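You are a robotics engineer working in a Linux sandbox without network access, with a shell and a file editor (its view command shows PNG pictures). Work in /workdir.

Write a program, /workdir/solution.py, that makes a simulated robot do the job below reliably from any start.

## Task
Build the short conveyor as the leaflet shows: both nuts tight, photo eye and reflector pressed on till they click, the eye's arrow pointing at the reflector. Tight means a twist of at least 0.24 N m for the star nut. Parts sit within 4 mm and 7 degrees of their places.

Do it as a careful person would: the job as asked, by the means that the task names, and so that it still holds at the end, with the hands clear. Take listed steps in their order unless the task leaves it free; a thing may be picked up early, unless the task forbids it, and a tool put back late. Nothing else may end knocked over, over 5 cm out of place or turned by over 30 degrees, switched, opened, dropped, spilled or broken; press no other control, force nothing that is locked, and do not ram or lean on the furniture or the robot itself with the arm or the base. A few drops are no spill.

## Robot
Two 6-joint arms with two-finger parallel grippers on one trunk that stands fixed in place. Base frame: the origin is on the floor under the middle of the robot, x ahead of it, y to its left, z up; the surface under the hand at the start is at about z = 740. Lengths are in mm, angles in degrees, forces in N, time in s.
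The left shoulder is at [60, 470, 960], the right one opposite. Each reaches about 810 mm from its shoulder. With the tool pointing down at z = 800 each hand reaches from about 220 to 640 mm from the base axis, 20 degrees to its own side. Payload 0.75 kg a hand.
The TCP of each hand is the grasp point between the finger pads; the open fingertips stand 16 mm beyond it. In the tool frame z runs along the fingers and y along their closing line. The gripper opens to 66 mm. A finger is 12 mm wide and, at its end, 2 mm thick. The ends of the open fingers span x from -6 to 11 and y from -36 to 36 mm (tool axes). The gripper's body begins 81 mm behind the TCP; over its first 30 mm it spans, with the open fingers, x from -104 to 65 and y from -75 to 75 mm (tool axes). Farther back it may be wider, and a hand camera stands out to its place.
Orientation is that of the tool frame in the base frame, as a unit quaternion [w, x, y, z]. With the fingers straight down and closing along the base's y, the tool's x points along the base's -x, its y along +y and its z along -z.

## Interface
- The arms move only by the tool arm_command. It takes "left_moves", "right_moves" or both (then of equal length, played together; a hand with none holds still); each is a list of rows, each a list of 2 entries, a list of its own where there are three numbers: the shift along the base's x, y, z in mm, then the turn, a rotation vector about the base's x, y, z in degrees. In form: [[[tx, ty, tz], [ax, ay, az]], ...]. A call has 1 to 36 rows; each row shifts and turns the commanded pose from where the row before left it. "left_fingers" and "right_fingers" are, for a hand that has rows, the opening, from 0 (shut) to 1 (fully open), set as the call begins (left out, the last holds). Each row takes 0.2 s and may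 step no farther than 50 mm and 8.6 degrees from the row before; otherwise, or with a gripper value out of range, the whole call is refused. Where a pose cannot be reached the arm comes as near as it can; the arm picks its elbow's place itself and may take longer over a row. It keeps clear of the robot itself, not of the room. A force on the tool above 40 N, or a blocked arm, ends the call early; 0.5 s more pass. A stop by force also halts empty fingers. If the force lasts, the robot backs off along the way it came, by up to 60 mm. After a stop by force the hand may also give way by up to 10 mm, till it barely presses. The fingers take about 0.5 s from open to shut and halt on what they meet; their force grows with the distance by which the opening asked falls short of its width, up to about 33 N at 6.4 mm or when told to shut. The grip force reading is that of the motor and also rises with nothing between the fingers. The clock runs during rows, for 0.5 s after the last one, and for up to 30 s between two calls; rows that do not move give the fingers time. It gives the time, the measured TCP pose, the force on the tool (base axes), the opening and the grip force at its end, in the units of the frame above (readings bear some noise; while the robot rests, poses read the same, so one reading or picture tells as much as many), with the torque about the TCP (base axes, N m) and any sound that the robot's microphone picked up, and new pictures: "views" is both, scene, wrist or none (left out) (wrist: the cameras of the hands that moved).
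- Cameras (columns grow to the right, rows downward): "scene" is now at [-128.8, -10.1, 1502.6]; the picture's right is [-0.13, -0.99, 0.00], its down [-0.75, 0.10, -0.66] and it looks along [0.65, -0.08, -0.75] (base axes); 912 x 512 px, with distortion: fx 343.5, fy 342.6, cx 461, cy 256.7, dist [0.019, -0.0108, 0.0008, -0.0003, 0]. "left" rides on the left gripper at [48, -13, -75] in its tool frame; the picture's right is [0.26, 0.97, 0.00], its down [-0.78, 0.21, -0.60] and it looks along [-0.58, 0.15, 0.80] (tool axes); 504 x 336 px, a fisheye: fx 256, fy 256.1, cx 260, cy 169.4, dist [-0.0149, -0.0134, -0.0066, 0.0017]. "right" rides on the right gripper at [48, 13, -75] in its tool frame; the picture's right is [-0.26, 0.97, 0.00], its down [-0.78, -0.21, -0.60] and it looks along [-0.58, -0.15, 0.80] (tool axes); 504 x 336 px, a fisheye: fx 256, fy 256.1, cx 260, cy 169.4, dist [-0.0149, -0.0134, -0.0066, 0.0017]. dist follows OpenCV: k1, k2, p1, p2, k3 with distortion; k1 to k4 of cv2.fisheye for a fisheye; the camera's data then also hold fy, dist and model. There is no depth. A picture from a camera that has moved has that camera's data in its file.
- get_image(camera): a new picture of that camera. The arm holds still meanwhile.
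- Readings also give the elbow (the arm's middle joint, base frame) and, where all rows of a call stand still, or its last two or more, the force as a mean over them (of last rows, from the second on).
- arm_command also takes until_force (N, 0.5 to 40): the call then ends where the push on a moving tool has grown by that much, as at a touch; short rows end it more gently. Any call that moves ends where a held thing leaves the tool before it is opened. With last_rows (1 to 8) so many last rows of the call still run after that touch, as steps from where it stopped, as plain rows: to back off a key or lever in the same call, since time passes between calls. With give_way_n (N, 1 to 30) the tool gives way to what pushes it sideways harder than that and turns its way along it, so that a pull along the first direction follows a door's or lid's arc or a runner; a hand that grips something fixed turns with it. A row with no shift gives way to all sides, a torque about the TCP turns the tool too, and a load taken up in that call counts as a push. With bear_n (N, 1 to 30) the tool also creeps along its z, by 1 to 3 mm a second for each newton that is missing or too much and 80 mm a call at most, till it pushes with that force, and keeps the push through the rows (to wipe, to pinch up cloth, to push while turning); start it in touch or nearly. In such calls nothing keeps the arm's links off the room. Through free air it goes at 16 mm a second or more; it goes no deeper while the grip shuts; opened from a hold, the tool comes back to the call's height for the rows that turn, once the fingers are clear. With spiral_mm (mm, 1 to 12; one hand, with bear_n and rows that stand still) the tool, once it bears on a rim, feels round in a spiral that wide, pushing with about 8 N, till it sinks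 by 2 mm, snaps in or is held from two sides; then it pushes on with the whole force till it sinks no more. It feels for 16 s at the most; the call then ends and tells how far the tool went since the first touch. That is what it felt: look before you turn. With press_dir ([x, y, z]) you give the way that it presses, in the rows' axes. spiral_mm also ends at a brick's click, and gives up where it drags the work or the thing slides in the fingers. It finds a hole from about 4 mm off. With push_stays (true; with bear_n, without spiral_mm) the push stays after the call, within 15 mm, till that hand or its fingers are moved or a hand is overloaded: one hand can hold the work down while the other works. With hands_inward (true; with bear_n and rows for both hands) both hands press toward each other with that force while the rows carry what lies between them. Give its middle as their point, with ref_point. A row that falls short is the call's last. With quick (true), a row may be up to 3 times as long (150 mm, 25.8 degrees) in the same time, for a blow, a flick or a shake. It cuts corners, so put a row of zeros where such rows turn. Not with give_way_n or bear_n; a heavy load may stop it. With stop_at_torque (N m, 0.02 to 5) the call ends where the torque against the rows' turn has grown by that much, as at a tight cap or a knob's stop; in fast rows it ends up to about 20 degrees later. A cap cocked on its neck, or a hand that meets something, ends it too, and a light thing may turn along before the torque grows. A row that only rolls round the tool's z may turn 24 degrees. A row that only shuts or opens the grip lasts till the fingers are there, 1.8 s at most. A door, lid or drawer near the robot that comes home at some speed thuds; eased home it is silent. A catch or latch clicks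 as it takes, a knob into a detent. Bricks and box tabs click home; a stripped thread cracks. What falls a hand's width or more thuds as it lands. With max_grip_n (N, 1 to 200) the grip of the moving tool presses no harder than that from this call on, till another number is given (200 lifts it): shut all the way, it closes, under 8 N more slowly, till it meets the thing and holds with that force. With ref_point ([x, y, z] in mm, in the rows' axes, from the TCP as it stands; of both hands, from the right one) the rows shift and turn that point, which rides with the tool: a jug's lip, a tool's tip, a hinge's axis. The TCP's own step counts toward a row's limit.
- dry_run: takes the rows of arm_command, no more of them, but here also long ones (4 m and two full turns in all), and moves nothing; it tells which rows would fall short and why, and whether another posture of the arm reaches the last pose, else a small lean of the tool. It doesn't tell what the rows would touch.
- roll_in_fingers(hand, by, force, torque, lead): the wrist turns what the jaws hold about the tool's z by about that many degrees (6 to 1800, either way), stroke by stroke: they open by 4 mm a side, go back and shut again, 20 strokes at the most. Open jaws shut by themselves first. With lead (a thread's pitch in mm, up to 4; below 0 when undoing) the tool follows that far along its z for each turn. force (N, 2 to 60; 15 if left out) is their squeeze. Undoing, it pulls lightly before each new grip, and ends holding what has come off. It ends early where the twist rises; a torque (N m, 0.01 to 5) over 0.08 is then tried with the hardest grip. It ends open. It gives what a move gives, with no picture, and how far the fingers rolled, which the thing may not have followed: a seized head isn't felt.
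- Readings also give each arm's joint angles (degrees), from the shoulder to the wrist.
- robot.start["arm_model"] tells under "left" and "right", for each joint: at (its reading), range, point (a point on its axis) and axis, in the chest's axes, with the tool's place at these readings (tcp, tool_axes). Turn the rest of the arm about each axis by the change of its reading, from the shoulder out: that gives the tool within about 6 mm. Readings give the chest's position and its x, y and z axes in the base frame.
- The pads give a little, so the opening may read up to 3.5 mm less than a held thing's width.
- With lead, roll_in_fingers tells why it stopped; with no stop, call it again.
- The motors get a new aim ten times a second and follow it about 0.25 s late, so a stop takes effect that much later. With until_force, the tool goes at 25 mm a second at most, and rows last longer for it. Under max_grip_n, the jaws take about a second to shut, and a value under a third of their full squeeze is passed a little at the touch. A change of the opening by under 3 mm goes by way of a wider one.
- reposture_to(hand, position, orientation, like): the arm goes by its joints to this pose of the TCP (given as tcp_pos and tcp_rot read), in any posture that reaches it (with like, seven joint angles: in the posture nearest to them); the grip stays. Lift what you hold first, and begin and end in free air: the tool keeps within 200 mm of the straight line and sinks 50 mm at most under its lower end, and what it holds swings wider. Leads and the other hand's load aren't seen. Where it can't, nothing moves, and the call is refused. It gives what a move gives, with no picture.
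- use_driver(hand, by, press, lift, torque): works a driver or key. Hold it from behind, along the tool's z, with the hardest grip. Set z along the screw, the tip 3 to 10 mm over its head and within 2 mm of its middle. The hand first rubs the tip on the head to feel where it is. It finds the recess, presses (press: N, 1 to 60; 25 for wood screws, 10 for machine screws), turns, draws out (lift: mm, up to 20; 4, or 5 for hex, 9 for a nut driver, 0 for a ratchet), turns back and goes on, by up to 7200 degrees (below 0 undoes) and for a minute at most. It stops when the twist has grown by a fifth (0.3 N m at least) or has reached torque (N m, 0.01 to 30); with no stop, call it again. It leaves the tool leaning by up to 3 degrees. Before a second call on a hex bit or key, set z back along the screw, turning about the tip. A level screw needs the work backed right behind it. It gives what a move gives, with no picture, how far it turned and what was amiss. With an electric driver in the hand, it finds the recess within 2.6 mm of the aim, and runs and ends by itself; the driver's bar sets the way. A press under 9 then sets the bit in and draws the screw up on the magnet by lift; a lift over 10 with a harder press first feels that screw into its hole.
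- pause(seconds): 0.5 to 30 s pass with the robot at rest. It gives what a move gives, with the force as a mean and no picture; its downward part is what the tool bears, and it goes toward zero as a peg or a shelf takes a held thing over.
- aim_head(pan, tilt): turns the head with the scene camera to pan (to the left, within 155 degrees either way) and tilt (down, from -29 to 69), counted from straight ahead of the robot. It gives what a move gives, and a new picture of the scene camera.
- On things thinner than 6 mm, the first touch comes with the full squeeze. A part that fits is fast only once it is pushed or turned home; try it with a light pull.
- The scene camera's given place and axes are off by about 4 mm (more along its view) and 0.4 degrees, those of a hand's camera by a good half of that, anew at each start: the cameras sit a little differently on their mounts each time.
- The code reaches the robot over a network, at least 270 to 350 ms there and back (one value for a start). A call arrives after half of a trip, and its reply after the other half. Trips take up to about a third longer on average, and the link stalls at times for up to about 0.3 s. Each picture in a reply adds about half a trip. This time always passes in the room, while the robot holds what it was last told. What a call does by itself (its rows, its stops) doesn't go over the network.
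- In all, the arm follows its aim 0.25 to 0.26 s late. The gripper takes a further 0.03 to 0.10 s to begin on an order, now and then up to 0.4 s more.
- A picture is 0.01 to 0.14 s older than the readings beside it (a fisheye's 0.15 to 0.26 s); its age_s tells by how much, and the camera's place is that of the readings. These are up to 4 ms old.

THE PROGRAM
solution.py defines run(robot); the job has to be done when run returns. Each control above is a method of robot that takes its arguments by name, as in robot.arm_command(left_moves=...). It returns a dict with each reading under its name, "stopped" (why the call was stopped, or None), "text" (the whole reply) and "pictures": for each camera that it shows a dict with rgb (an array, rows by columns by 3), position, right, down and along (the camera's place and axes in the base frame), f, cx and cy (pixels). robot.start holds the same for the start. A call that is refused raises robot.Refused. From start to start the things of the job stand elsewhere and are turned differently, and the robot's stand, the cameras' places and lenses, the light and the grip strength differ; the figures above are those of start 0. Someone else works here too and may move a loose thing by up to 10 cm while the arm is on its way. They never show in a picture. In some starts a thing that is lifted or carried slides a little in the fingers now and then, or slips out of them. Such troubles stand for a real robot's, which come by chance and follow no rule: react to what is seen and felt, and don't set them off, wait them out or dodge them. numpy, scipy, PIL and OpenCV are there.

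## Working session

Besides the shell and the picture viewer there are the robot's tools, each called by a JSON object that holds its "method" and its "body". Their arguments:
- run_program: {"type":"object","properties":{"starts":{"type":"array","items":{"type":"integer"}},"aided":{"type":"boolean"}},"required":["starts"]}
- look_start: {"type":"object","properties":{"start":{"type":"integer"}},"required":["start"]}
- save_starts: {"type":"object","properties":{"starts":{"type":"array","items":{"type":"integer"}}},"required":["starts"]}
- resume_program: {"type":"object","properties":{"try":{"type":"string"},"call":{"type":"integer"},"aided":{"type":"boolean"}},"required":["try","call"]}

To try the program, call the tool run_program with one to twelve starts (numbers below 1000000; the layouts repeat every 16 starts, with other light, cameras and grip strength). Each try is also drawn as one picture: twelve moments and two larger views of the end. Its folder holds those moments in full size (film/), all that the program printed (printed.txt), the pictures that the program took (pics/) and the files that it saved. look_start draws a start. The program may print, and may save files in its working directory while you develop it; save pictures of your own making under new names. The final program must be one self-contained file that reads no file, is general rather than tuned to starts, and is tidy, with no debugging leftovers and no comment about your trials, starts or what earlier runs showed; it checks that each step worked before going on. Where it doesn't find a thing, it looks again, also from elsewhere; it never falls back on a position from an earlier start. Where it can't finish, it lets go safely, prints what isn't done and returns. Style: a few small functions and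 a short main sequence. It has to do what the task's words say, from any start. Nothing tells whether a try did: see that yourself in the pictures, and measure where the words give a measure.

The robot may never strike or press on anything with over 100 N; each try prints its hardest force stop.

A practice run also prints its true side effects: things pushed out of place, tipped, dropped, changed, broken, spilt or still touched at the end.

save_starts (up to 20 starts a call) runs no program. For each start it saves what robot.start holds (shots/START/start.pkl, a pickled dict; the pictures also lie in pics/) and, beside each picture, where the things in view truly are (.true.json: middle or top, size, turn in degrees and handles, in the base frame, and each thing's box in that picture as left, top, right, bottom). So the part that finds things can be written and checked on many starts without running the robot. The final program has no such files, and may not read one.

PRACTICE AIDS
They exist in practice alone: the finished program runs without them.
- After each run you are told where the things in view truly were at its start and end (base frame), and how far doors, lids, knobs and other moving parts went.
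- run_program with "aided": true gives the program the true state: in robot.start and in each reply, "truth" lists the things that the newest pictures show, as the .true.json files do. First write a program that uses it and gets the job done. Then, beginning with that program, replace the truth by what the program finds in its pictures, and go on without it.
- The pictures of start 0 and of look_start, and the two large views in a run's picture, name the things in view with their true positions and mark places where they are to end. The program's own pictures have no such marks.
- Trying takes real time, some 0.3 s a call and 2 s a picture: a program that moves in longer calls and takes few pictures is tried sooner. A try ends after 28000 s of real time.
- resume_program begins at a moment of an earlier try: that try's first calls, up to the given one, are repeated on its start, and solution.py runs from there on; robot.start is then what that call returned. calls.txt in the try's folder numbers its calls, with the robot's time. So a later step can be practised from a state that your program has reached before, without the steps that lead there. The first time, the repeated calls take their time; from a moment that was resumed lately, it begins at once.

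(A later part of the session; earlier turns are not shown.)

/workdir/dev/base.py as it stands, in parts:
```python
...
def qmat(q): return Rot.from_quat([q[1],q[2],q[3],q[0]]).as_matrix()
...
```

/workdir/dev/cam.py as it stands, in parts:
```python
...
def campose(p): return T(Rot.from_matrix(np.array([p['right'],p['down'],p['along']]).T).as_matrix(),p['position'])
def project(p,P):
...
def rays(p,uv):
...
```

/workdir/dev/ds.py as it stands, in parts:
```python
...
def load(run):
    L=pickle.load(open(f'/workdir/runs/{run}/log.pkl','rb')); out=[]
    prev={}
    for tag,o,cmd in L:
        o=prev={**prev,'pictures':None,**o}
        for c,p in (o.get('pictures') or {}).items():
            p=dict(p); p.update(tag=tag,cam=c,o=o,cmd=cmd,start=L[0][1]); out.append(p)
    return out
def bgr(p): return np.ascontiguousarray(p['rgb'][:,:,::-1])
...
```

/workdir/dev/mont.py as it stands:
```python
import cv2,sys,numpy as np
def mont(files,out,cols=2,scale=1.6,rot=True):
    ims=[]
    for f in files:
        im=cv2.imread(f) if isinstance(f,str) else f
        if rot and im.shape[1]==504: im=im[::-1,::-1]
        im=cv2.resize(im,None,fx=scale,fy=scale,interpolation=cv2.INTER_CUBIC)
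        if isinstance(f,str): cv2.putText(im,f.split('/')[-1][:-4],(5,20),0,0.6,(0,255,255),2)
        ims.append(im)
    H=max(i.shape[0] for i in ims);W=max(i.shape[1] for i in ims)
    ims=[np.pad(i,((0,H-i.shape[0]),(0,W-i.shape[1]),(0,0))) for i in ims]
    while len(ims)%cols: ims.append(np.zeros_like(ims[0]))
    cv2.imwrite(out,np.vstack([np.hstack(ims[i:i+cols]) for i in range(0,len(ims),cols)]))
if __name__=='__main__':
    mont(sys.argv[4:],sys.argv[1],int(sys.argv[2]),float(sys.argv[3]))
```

View /tmp/a.png

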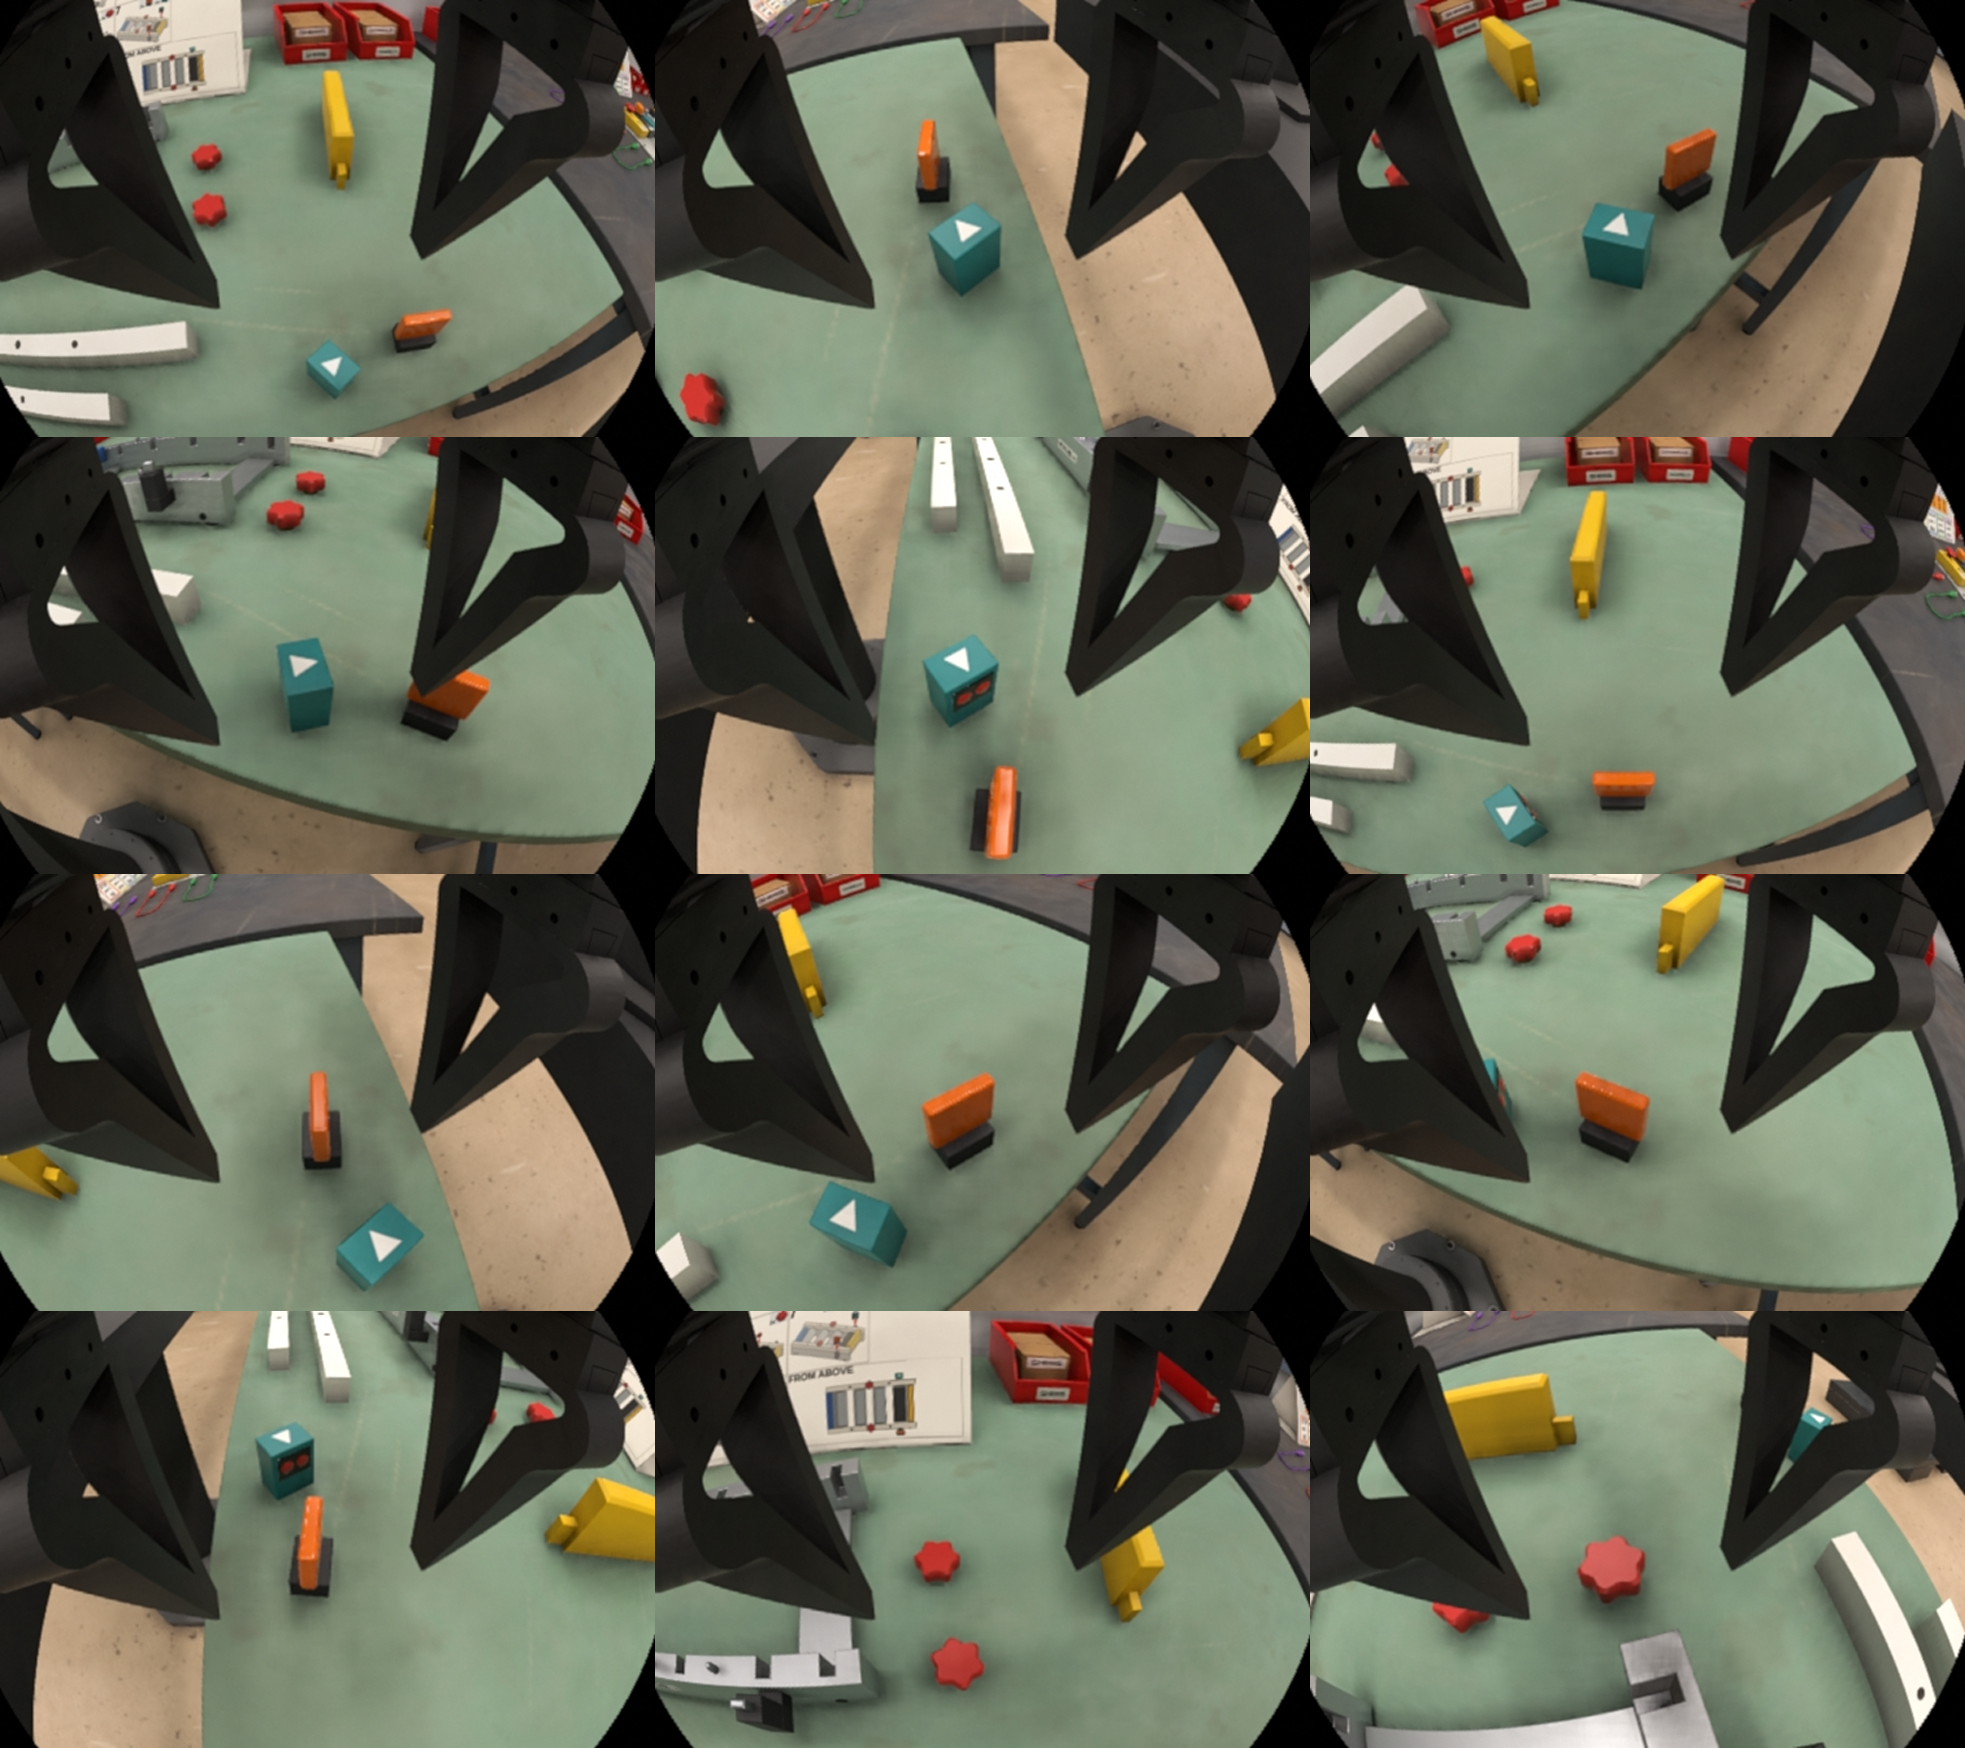

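View /tmp/b.png

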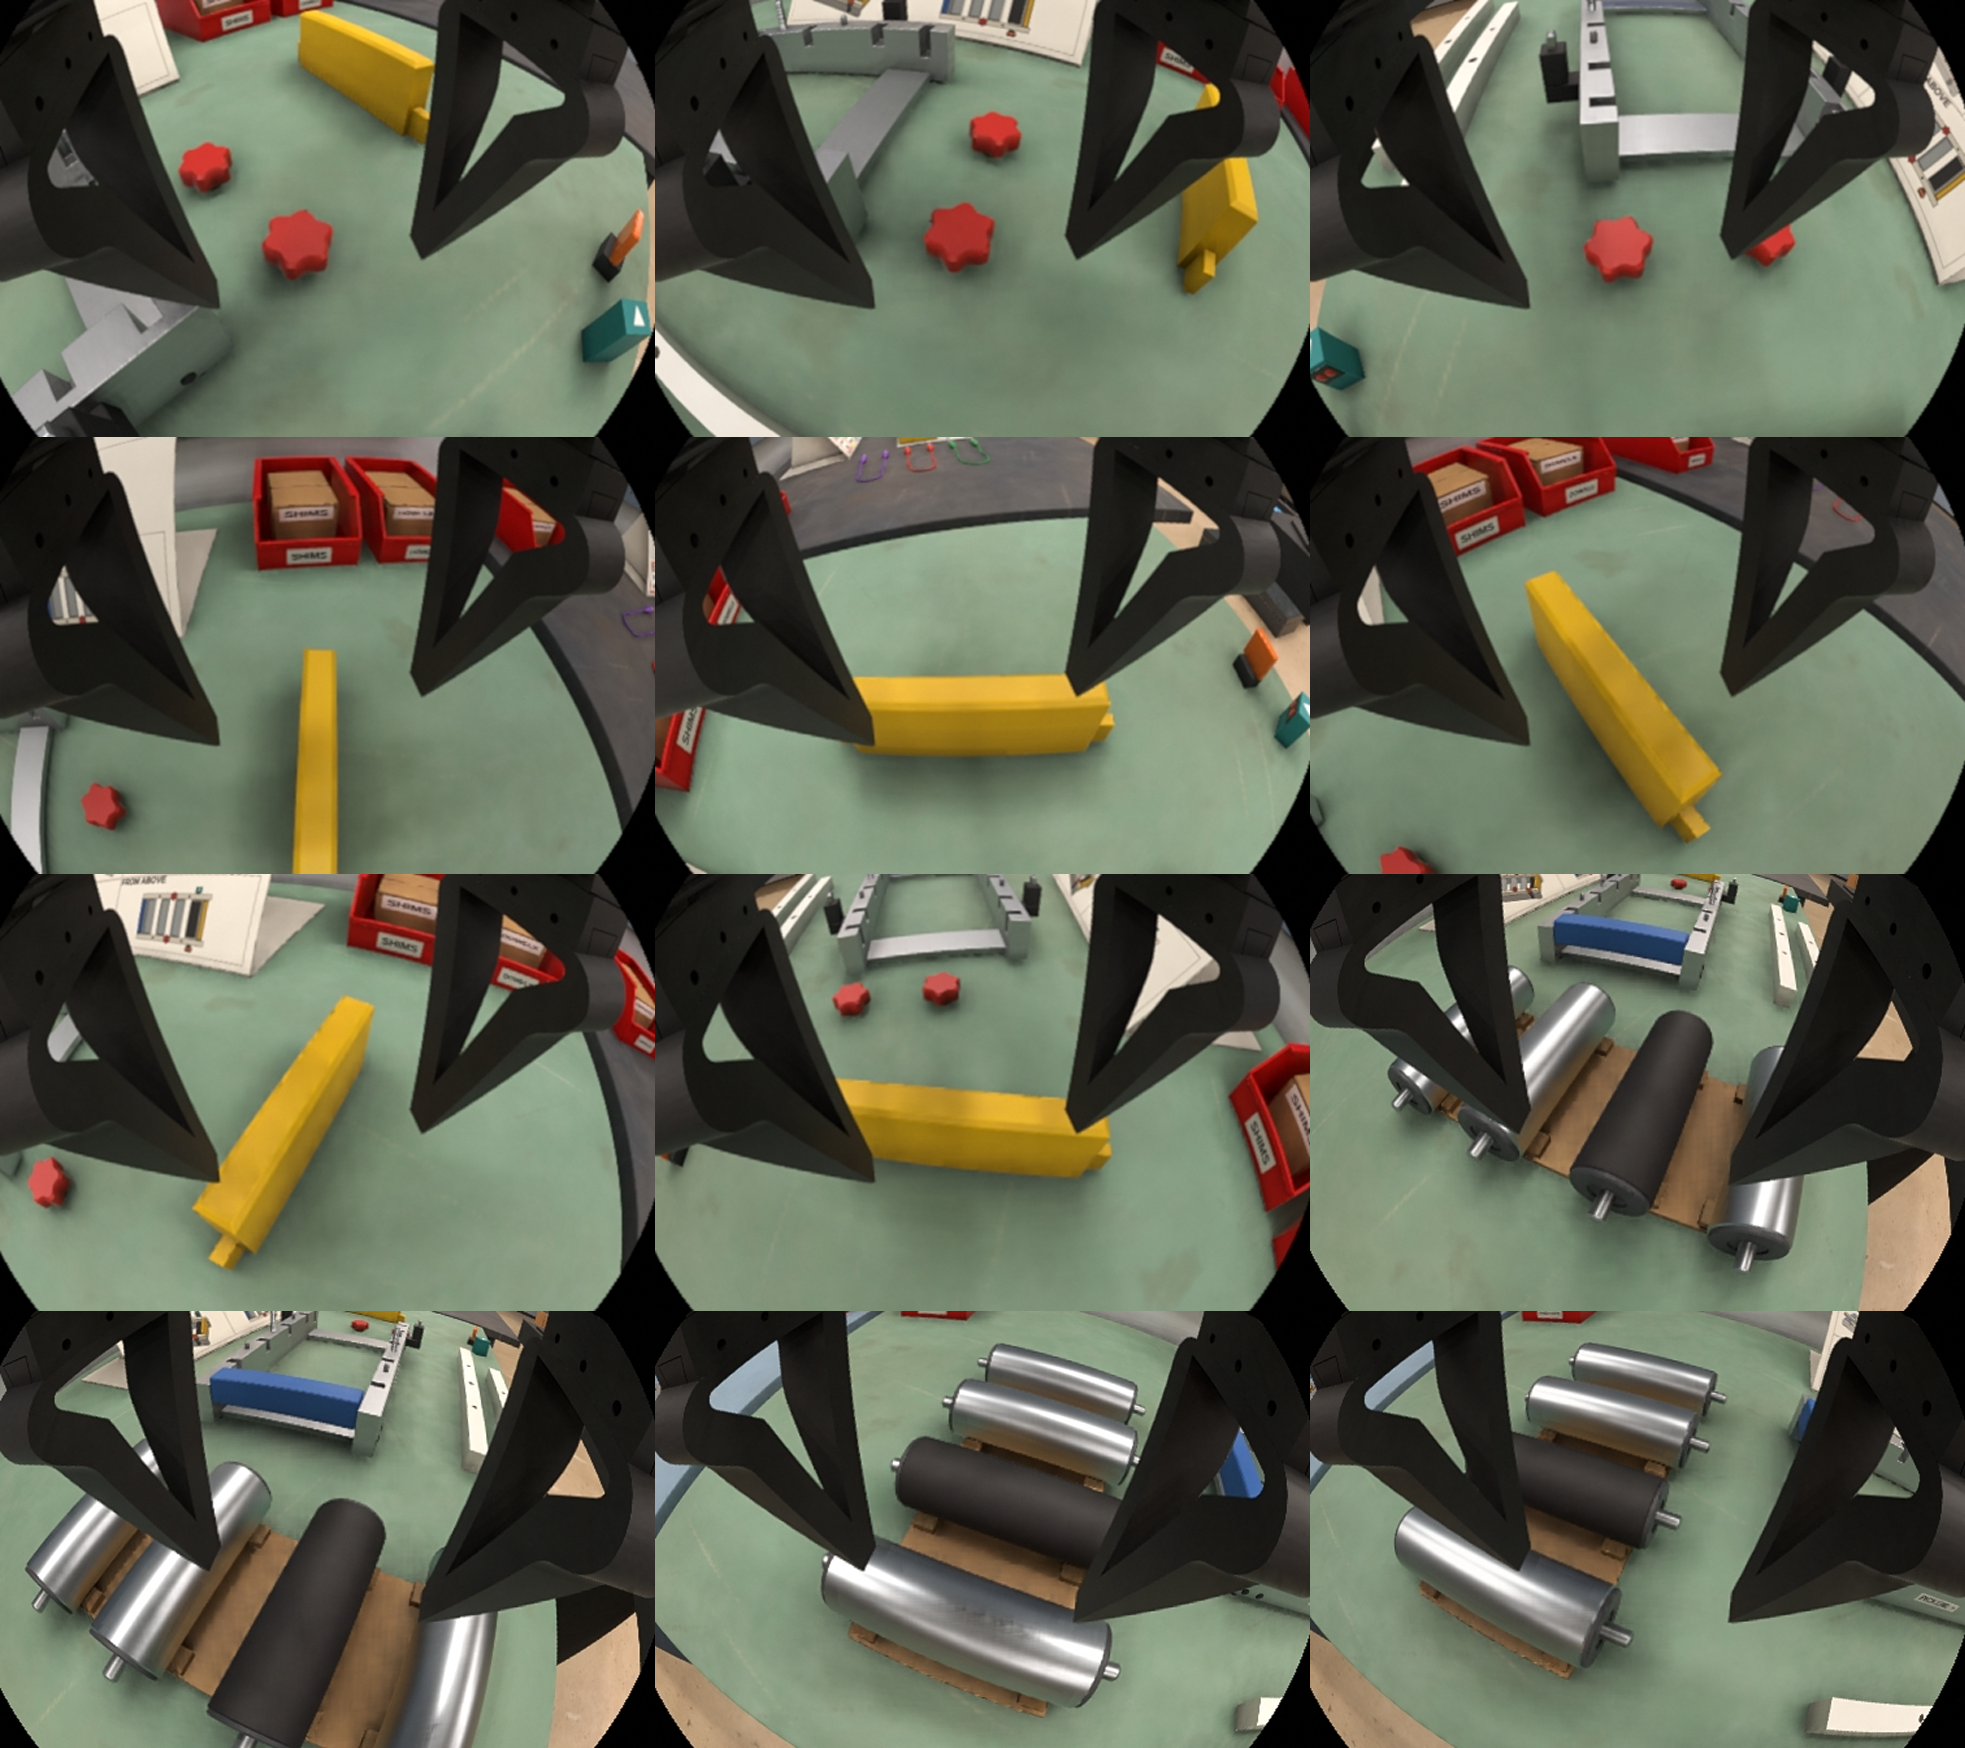

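View /tmp/c.png

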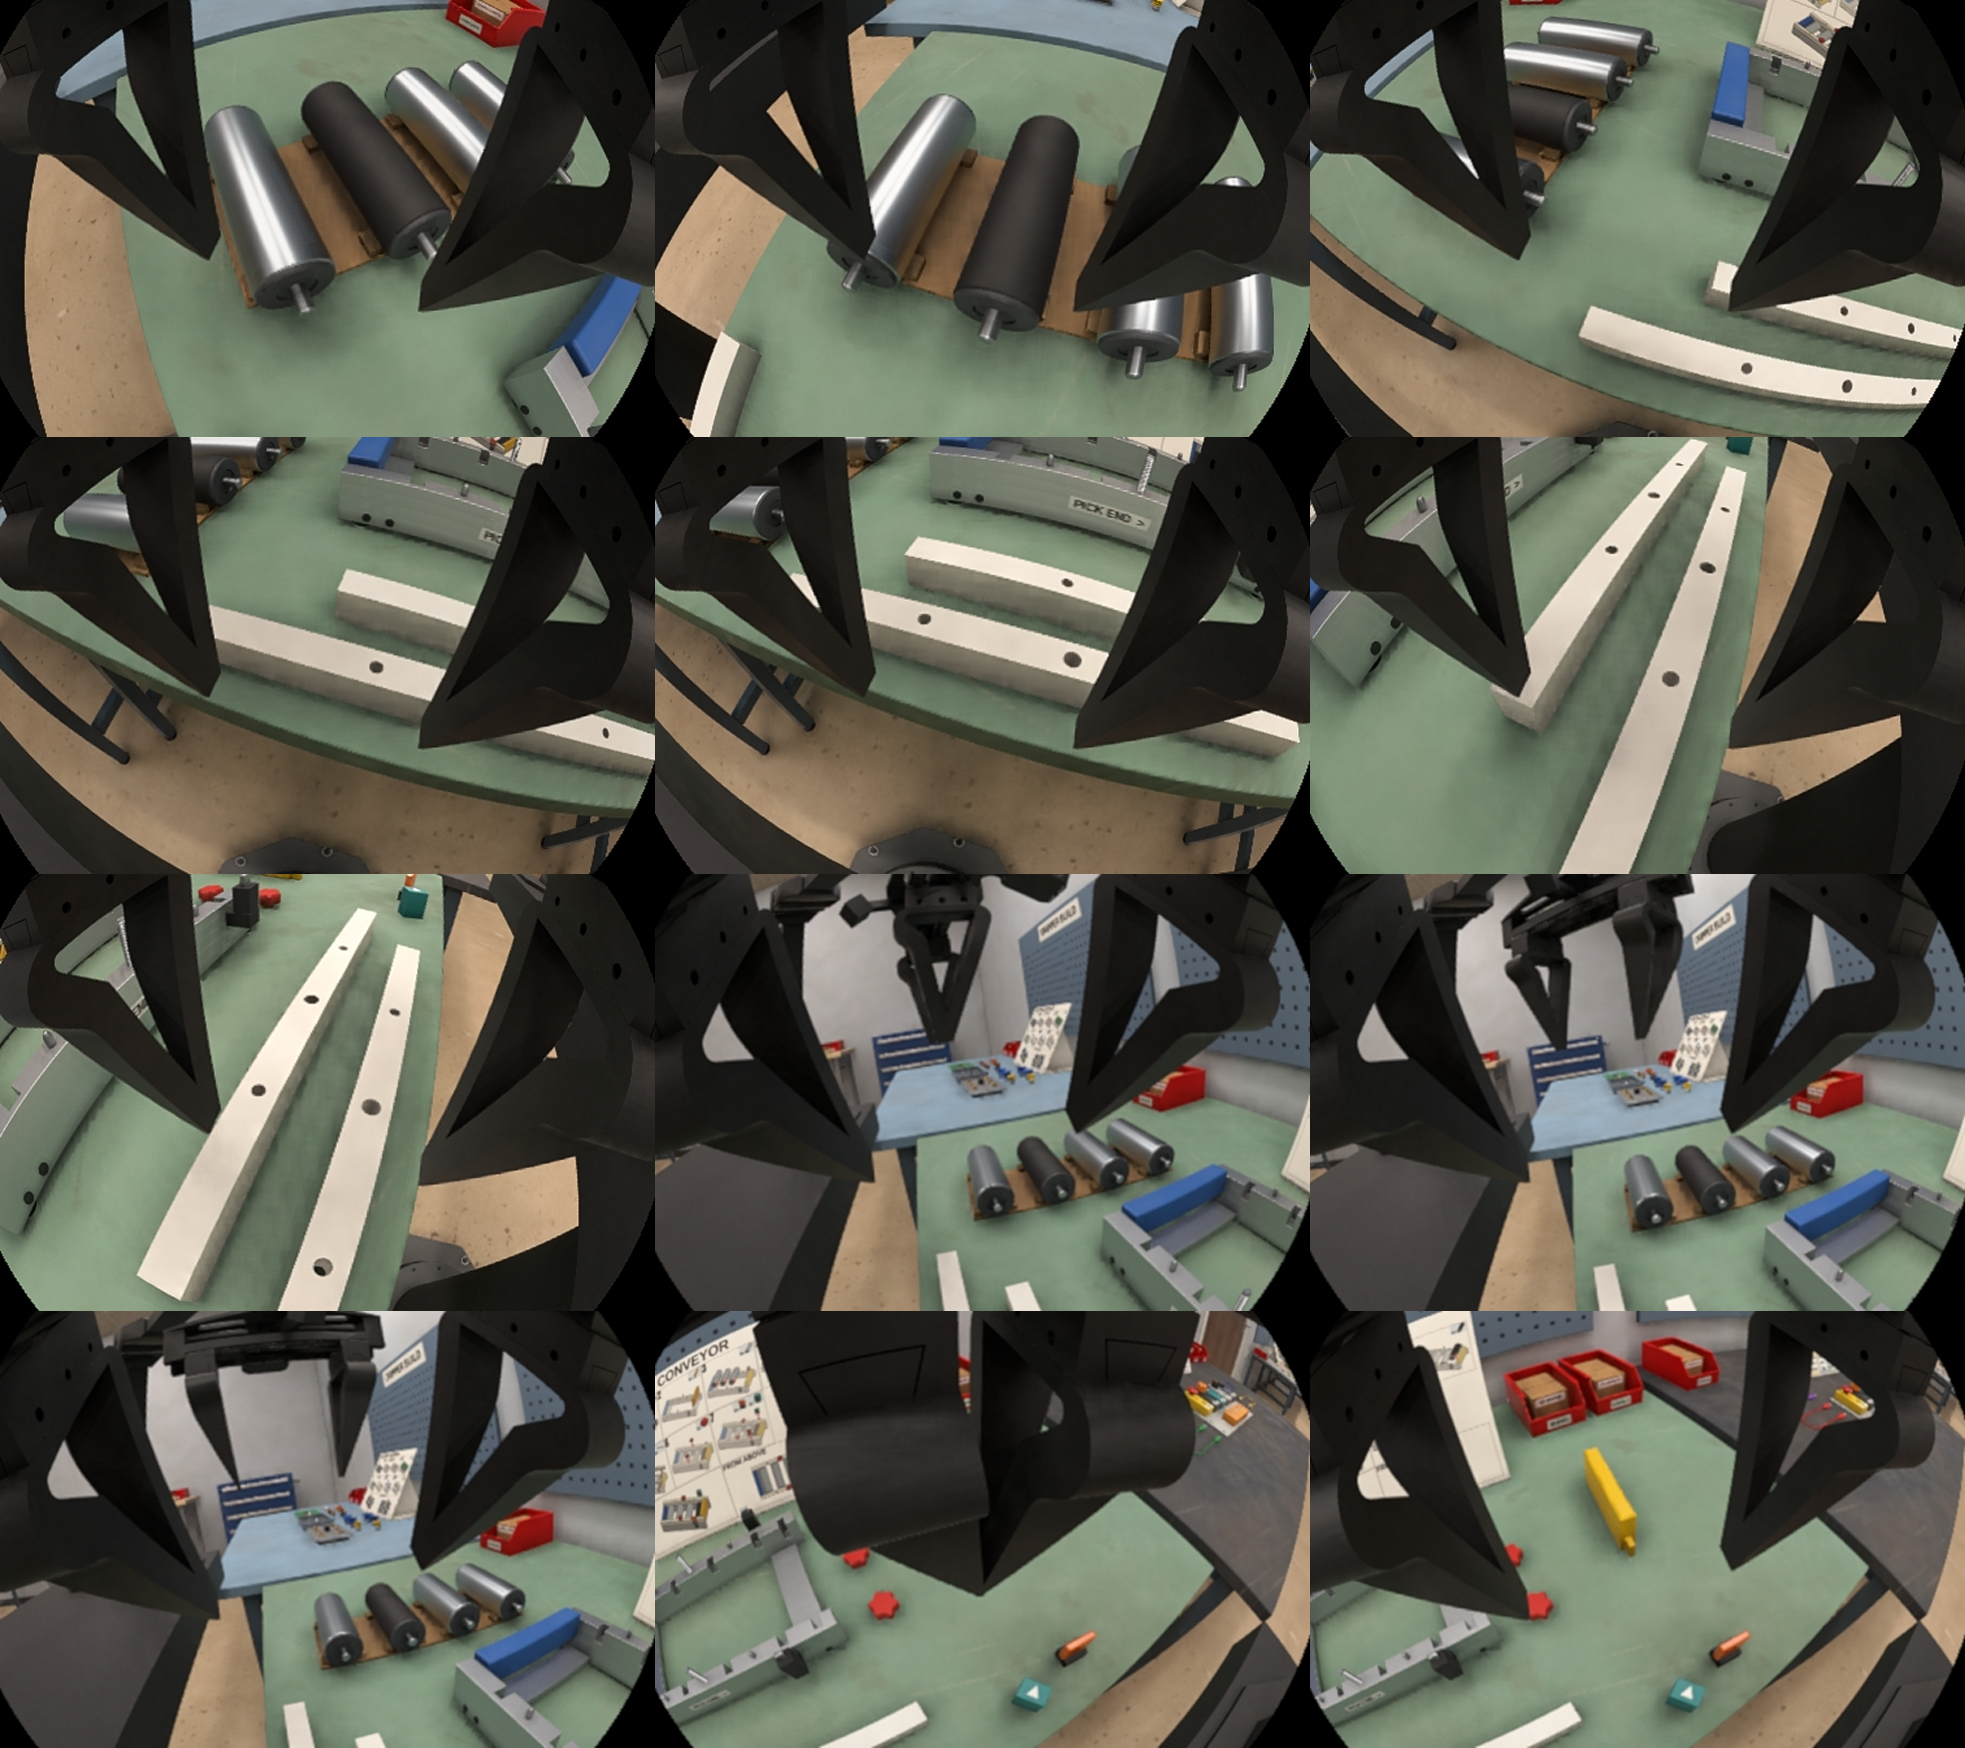

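```bash
cd /workdir/dev; python3 - <<'E'
from ds import *
P=load('006_start0')
ims=[]
for i in (66,68):
    p=P[i]; o=p['o']; H=T(qmat(o['left_tcp_rot']),o['left_tcp_pos']); C=campose(p); M=inv(C)@H
    print(inv(M)[:3,3], o['left_gripper_width'])
    u=project(p,app(M,[[0,0,-40]]))[0].astype(int)
    im=bgr(p)[::-1,::-1]; x,y=503-u[0],335-u[1]
    im=im[0:150,x-90:x+90]; im=(255*(im/255.)**.5).astype(np.uint8)
    ims.append(cv2.resize(im,None,fx=4,fy=4,interpolation=cv2.INTER_CUBIC))
cv2.imwrite('/tmp/a.png',np.hstack(ims))
E
```

```text
[  12.57 -229.2     4.6 ] 66.0
[226.12  13.21  -2.17] 66.0
```

View /tmp/a.png

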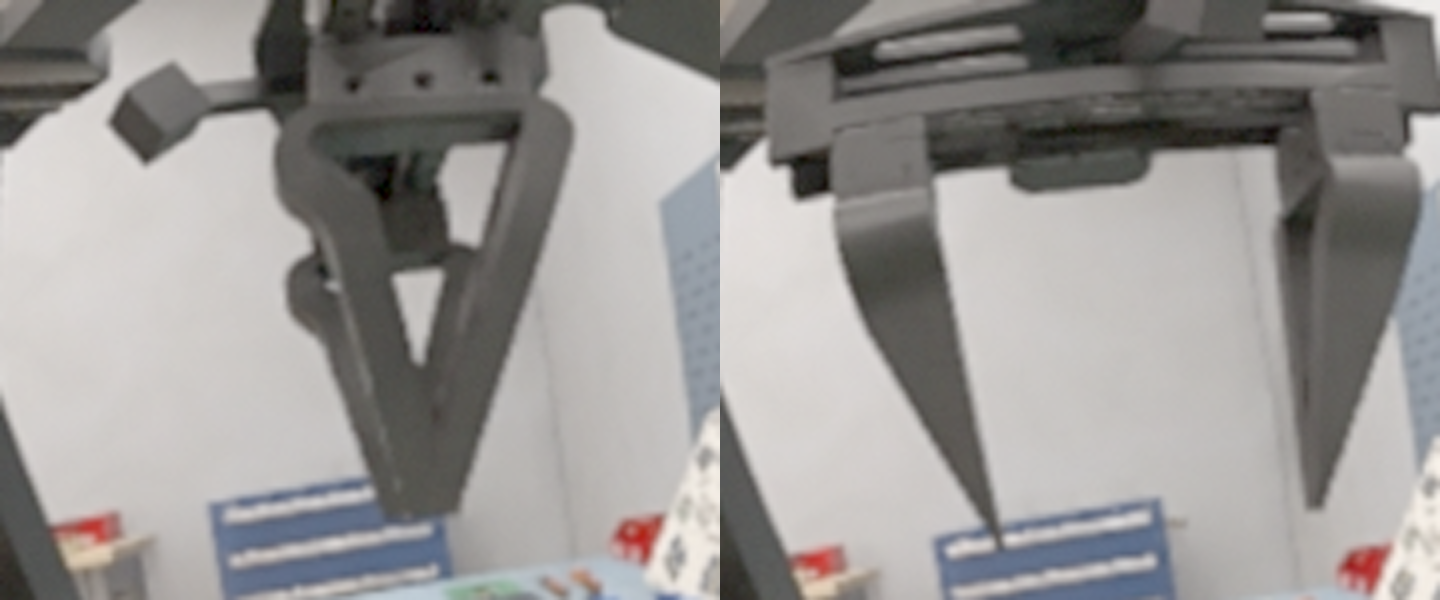

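```bash
cd /workdir/dev; python3 - <<'E'
from ds import *
P=load('006_start0')
def back(i,pts,axis,vals,off):
    p=P[i]; o=p['o']; H=T(qmat(o['left_tcp_rot']),o['left_tcp_pos']); C=campose(p); M=inv(C)@H
    u=project(p,app(M,[[0,0,-40]]))[0].astype(int); x,y=503-u[0],335-u[1]
    pts=np.array(pts,float); X=(pts[:,0]-off+.5)/4-.5+x-90; Y=(pts[:,1]+.5)/4-.5
    d=rays(p,np.stack([503-X,335-Y],1))@inv(M)[:3,:3].T; e=inv(M)[:3,3]
    for k,(dd,v) in enumerate(zip(d,vals)): print(pts[k],e+dd*(v-e[axis])/dd[axis])
back(66,[(418,513),(459,510),(574,125),(540,97),(305,108),(275,160),(300,215),(340,260),(145,162),(110,120),(175,63),(210,90),(545,10),(310,40),(700,60)],1,[-34,-34,-60,-60,-60,-60,-58,-50,-13,-13,-13,-13,-60,-60,0],0)
print()
back(68,[(1002,550),(1312,508),(1322,508),(935,230),(930,190),(835,205),(845,280),(870,335),(1418,175),(1410,240),(1325,160),(1280,215),(775,160),(1435,110),(1080,190),(920,118)],0,[8,8,8,25,28,28,25,18,28,28,28,-25,20,20,0,20],720)
E
```

```text
[418. 513.] [ -2.04 -34.     4.45]
[459. 510.] [ -9.85 -34.     5.55]
[574. 125.] [-40.75 -60.   -58.64]
[540.  97.] [-35.88 -60.   -64.97]
[305. 108.] [  5.06 -60.   -69.8 ]
[275. 160.] [ 11.7  -60.   -60.91]
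[300. 215.] [  9.18 -58.   -50.43]
[340. 260.] [  3.58 -50.   -43.  ]
[145. 162.] [ 39.73 -13.   -86.03]
[110. 120.] [ 46.34 -13.   -98.97]
[175.  63.] [  29.97  -13.   -109.6 ]
[210.  90.] [  23.04  -13.   -100.23]
[545.  10.] [-40.84 -60.   -83.38]
[310.  40.] [  2.05 -60.   -83.59]
[700.  60.] [-96.73   0.   -96.81]

[1002.  550.] [ 8.   26.64  4.22]
[1312.  508.] [  8.   -40.77   9.72]
[1322.  508.] [  8.   -42.99  10.17]
[935. 230.] [ 25.    26.18 -62.31]
[930. 190.] [ 28.    25.63 -70.08]
[835. 205.] [ 28.    44.92 -72.05]
[845. 280.] [ 25.    45.74 -56.65]
[870. 335.] [ 18.    43.68 -45.59]
[1418.  175.] [ 28.   -73.22 -56.72]
[1410.  240.] [ 28.   -68.02 -42.52]
[1325.  160.] [ 28.   -53.71 -62.09]
[1280.  215.] [-25.   -56.44 -64.45]
[775. 160.] [ 20.    57.76 -89.11]
[1435.  110.] [ 20.   -84.71 -74.4 ]
[1080.  190.] [  0.    -5.73 -72.01]
[920. 118.] [ 20.    25.8  -89.86]
```

```bash
cd /workdir/dev; cat > t8.py <<'E'
from ds import *
L=pickle.load(open('/workdir/runs/007_start0/log.pkl','rb'))
st=L[0][1]; m=st['arm_model']['right']
for k in m: print(k,np.array(m[k]).round(2).tolist())
print(np.array(st['arm_model']['left']['point']).round(1).tolist(),st['arm_model']['left']['range'])
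J=[0,1,3,4,5,6]
def ik(m,p,R,q):
    q=np.array(q,float)
    def f(x):
        q[J]=x; a,b=fk(m,q); return np.r_[a-p,rv(b@R.T)*3]
    q[J]=least_squares(f,q[J]).x; return q
for run in ('007_start0','007_start4'):
  L=pickle.load(open(f'/workdir/runs/{run}/log.pkl','rb')); m=L[0][1]['arm_model']['right']; prev=None
  for tag,o,cmd in L[1:]:
    if 'right_joint angles' not in o or tag=='go': continue
    q=np.array(o['right_joint angles']); qr=ik(m,np.array(o['right_tcp_pos']),qmat(o['right_tcp_rot']),q); qc=ik(m,*cmd['right'],q)
    if prev is not None and (tag=='rand' or run=='007_start0'): print(tag,'dcmd',(qc-prev)[J].round(1),'err',(qr-qc)[J].round(2))
    prev=qc
E
python3 t8.py
```

```text
at [41.05, 9.5, 0.0, 85.1, 0.14, 86.07, 40.84]
range [[-175.0, 175.0], [-104.0, 70.0], [0.0, 0.0], [2.0, 178.0], [-175.0, 175.0], [-105.0, 126.0], [-175.0, 175.0]]
point [[60.0, -470.0, -48.0], [60.0, -470.0, 0.0], [60.0, -470.0, 0.0], [141.6, -398.9, 286.1], [292.0, -268.0, 270.0], [367.1, -202.6, 262.0], [366.0, -203.2, 157.3]]
axis [[0.0, 0.0, 1.0], [-0.66, 0.75, 0.0], [0.0, 0.0, 0.0], [-0.66, 0.75, 0.0], [0.75, 0.65, -0.08], [-0.66, 0.75, 0.0], [-0.01, -0.01, -1.0]]Traceback (most recent call last):
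  File "/workdir/dev/t8.py", line 4, in <module>
    for k in m: print(k,np.array(m[k]).round(2).tolist())
                        ~~~~~~~~~~~~~~~~~~~~^^^
numpy._core._exceptions._UFuncOutputCastingError: Cannot cast ufunc 'multiply' output from dtype('float64') to dtype('bool') with casting rule 'same_kind'
```

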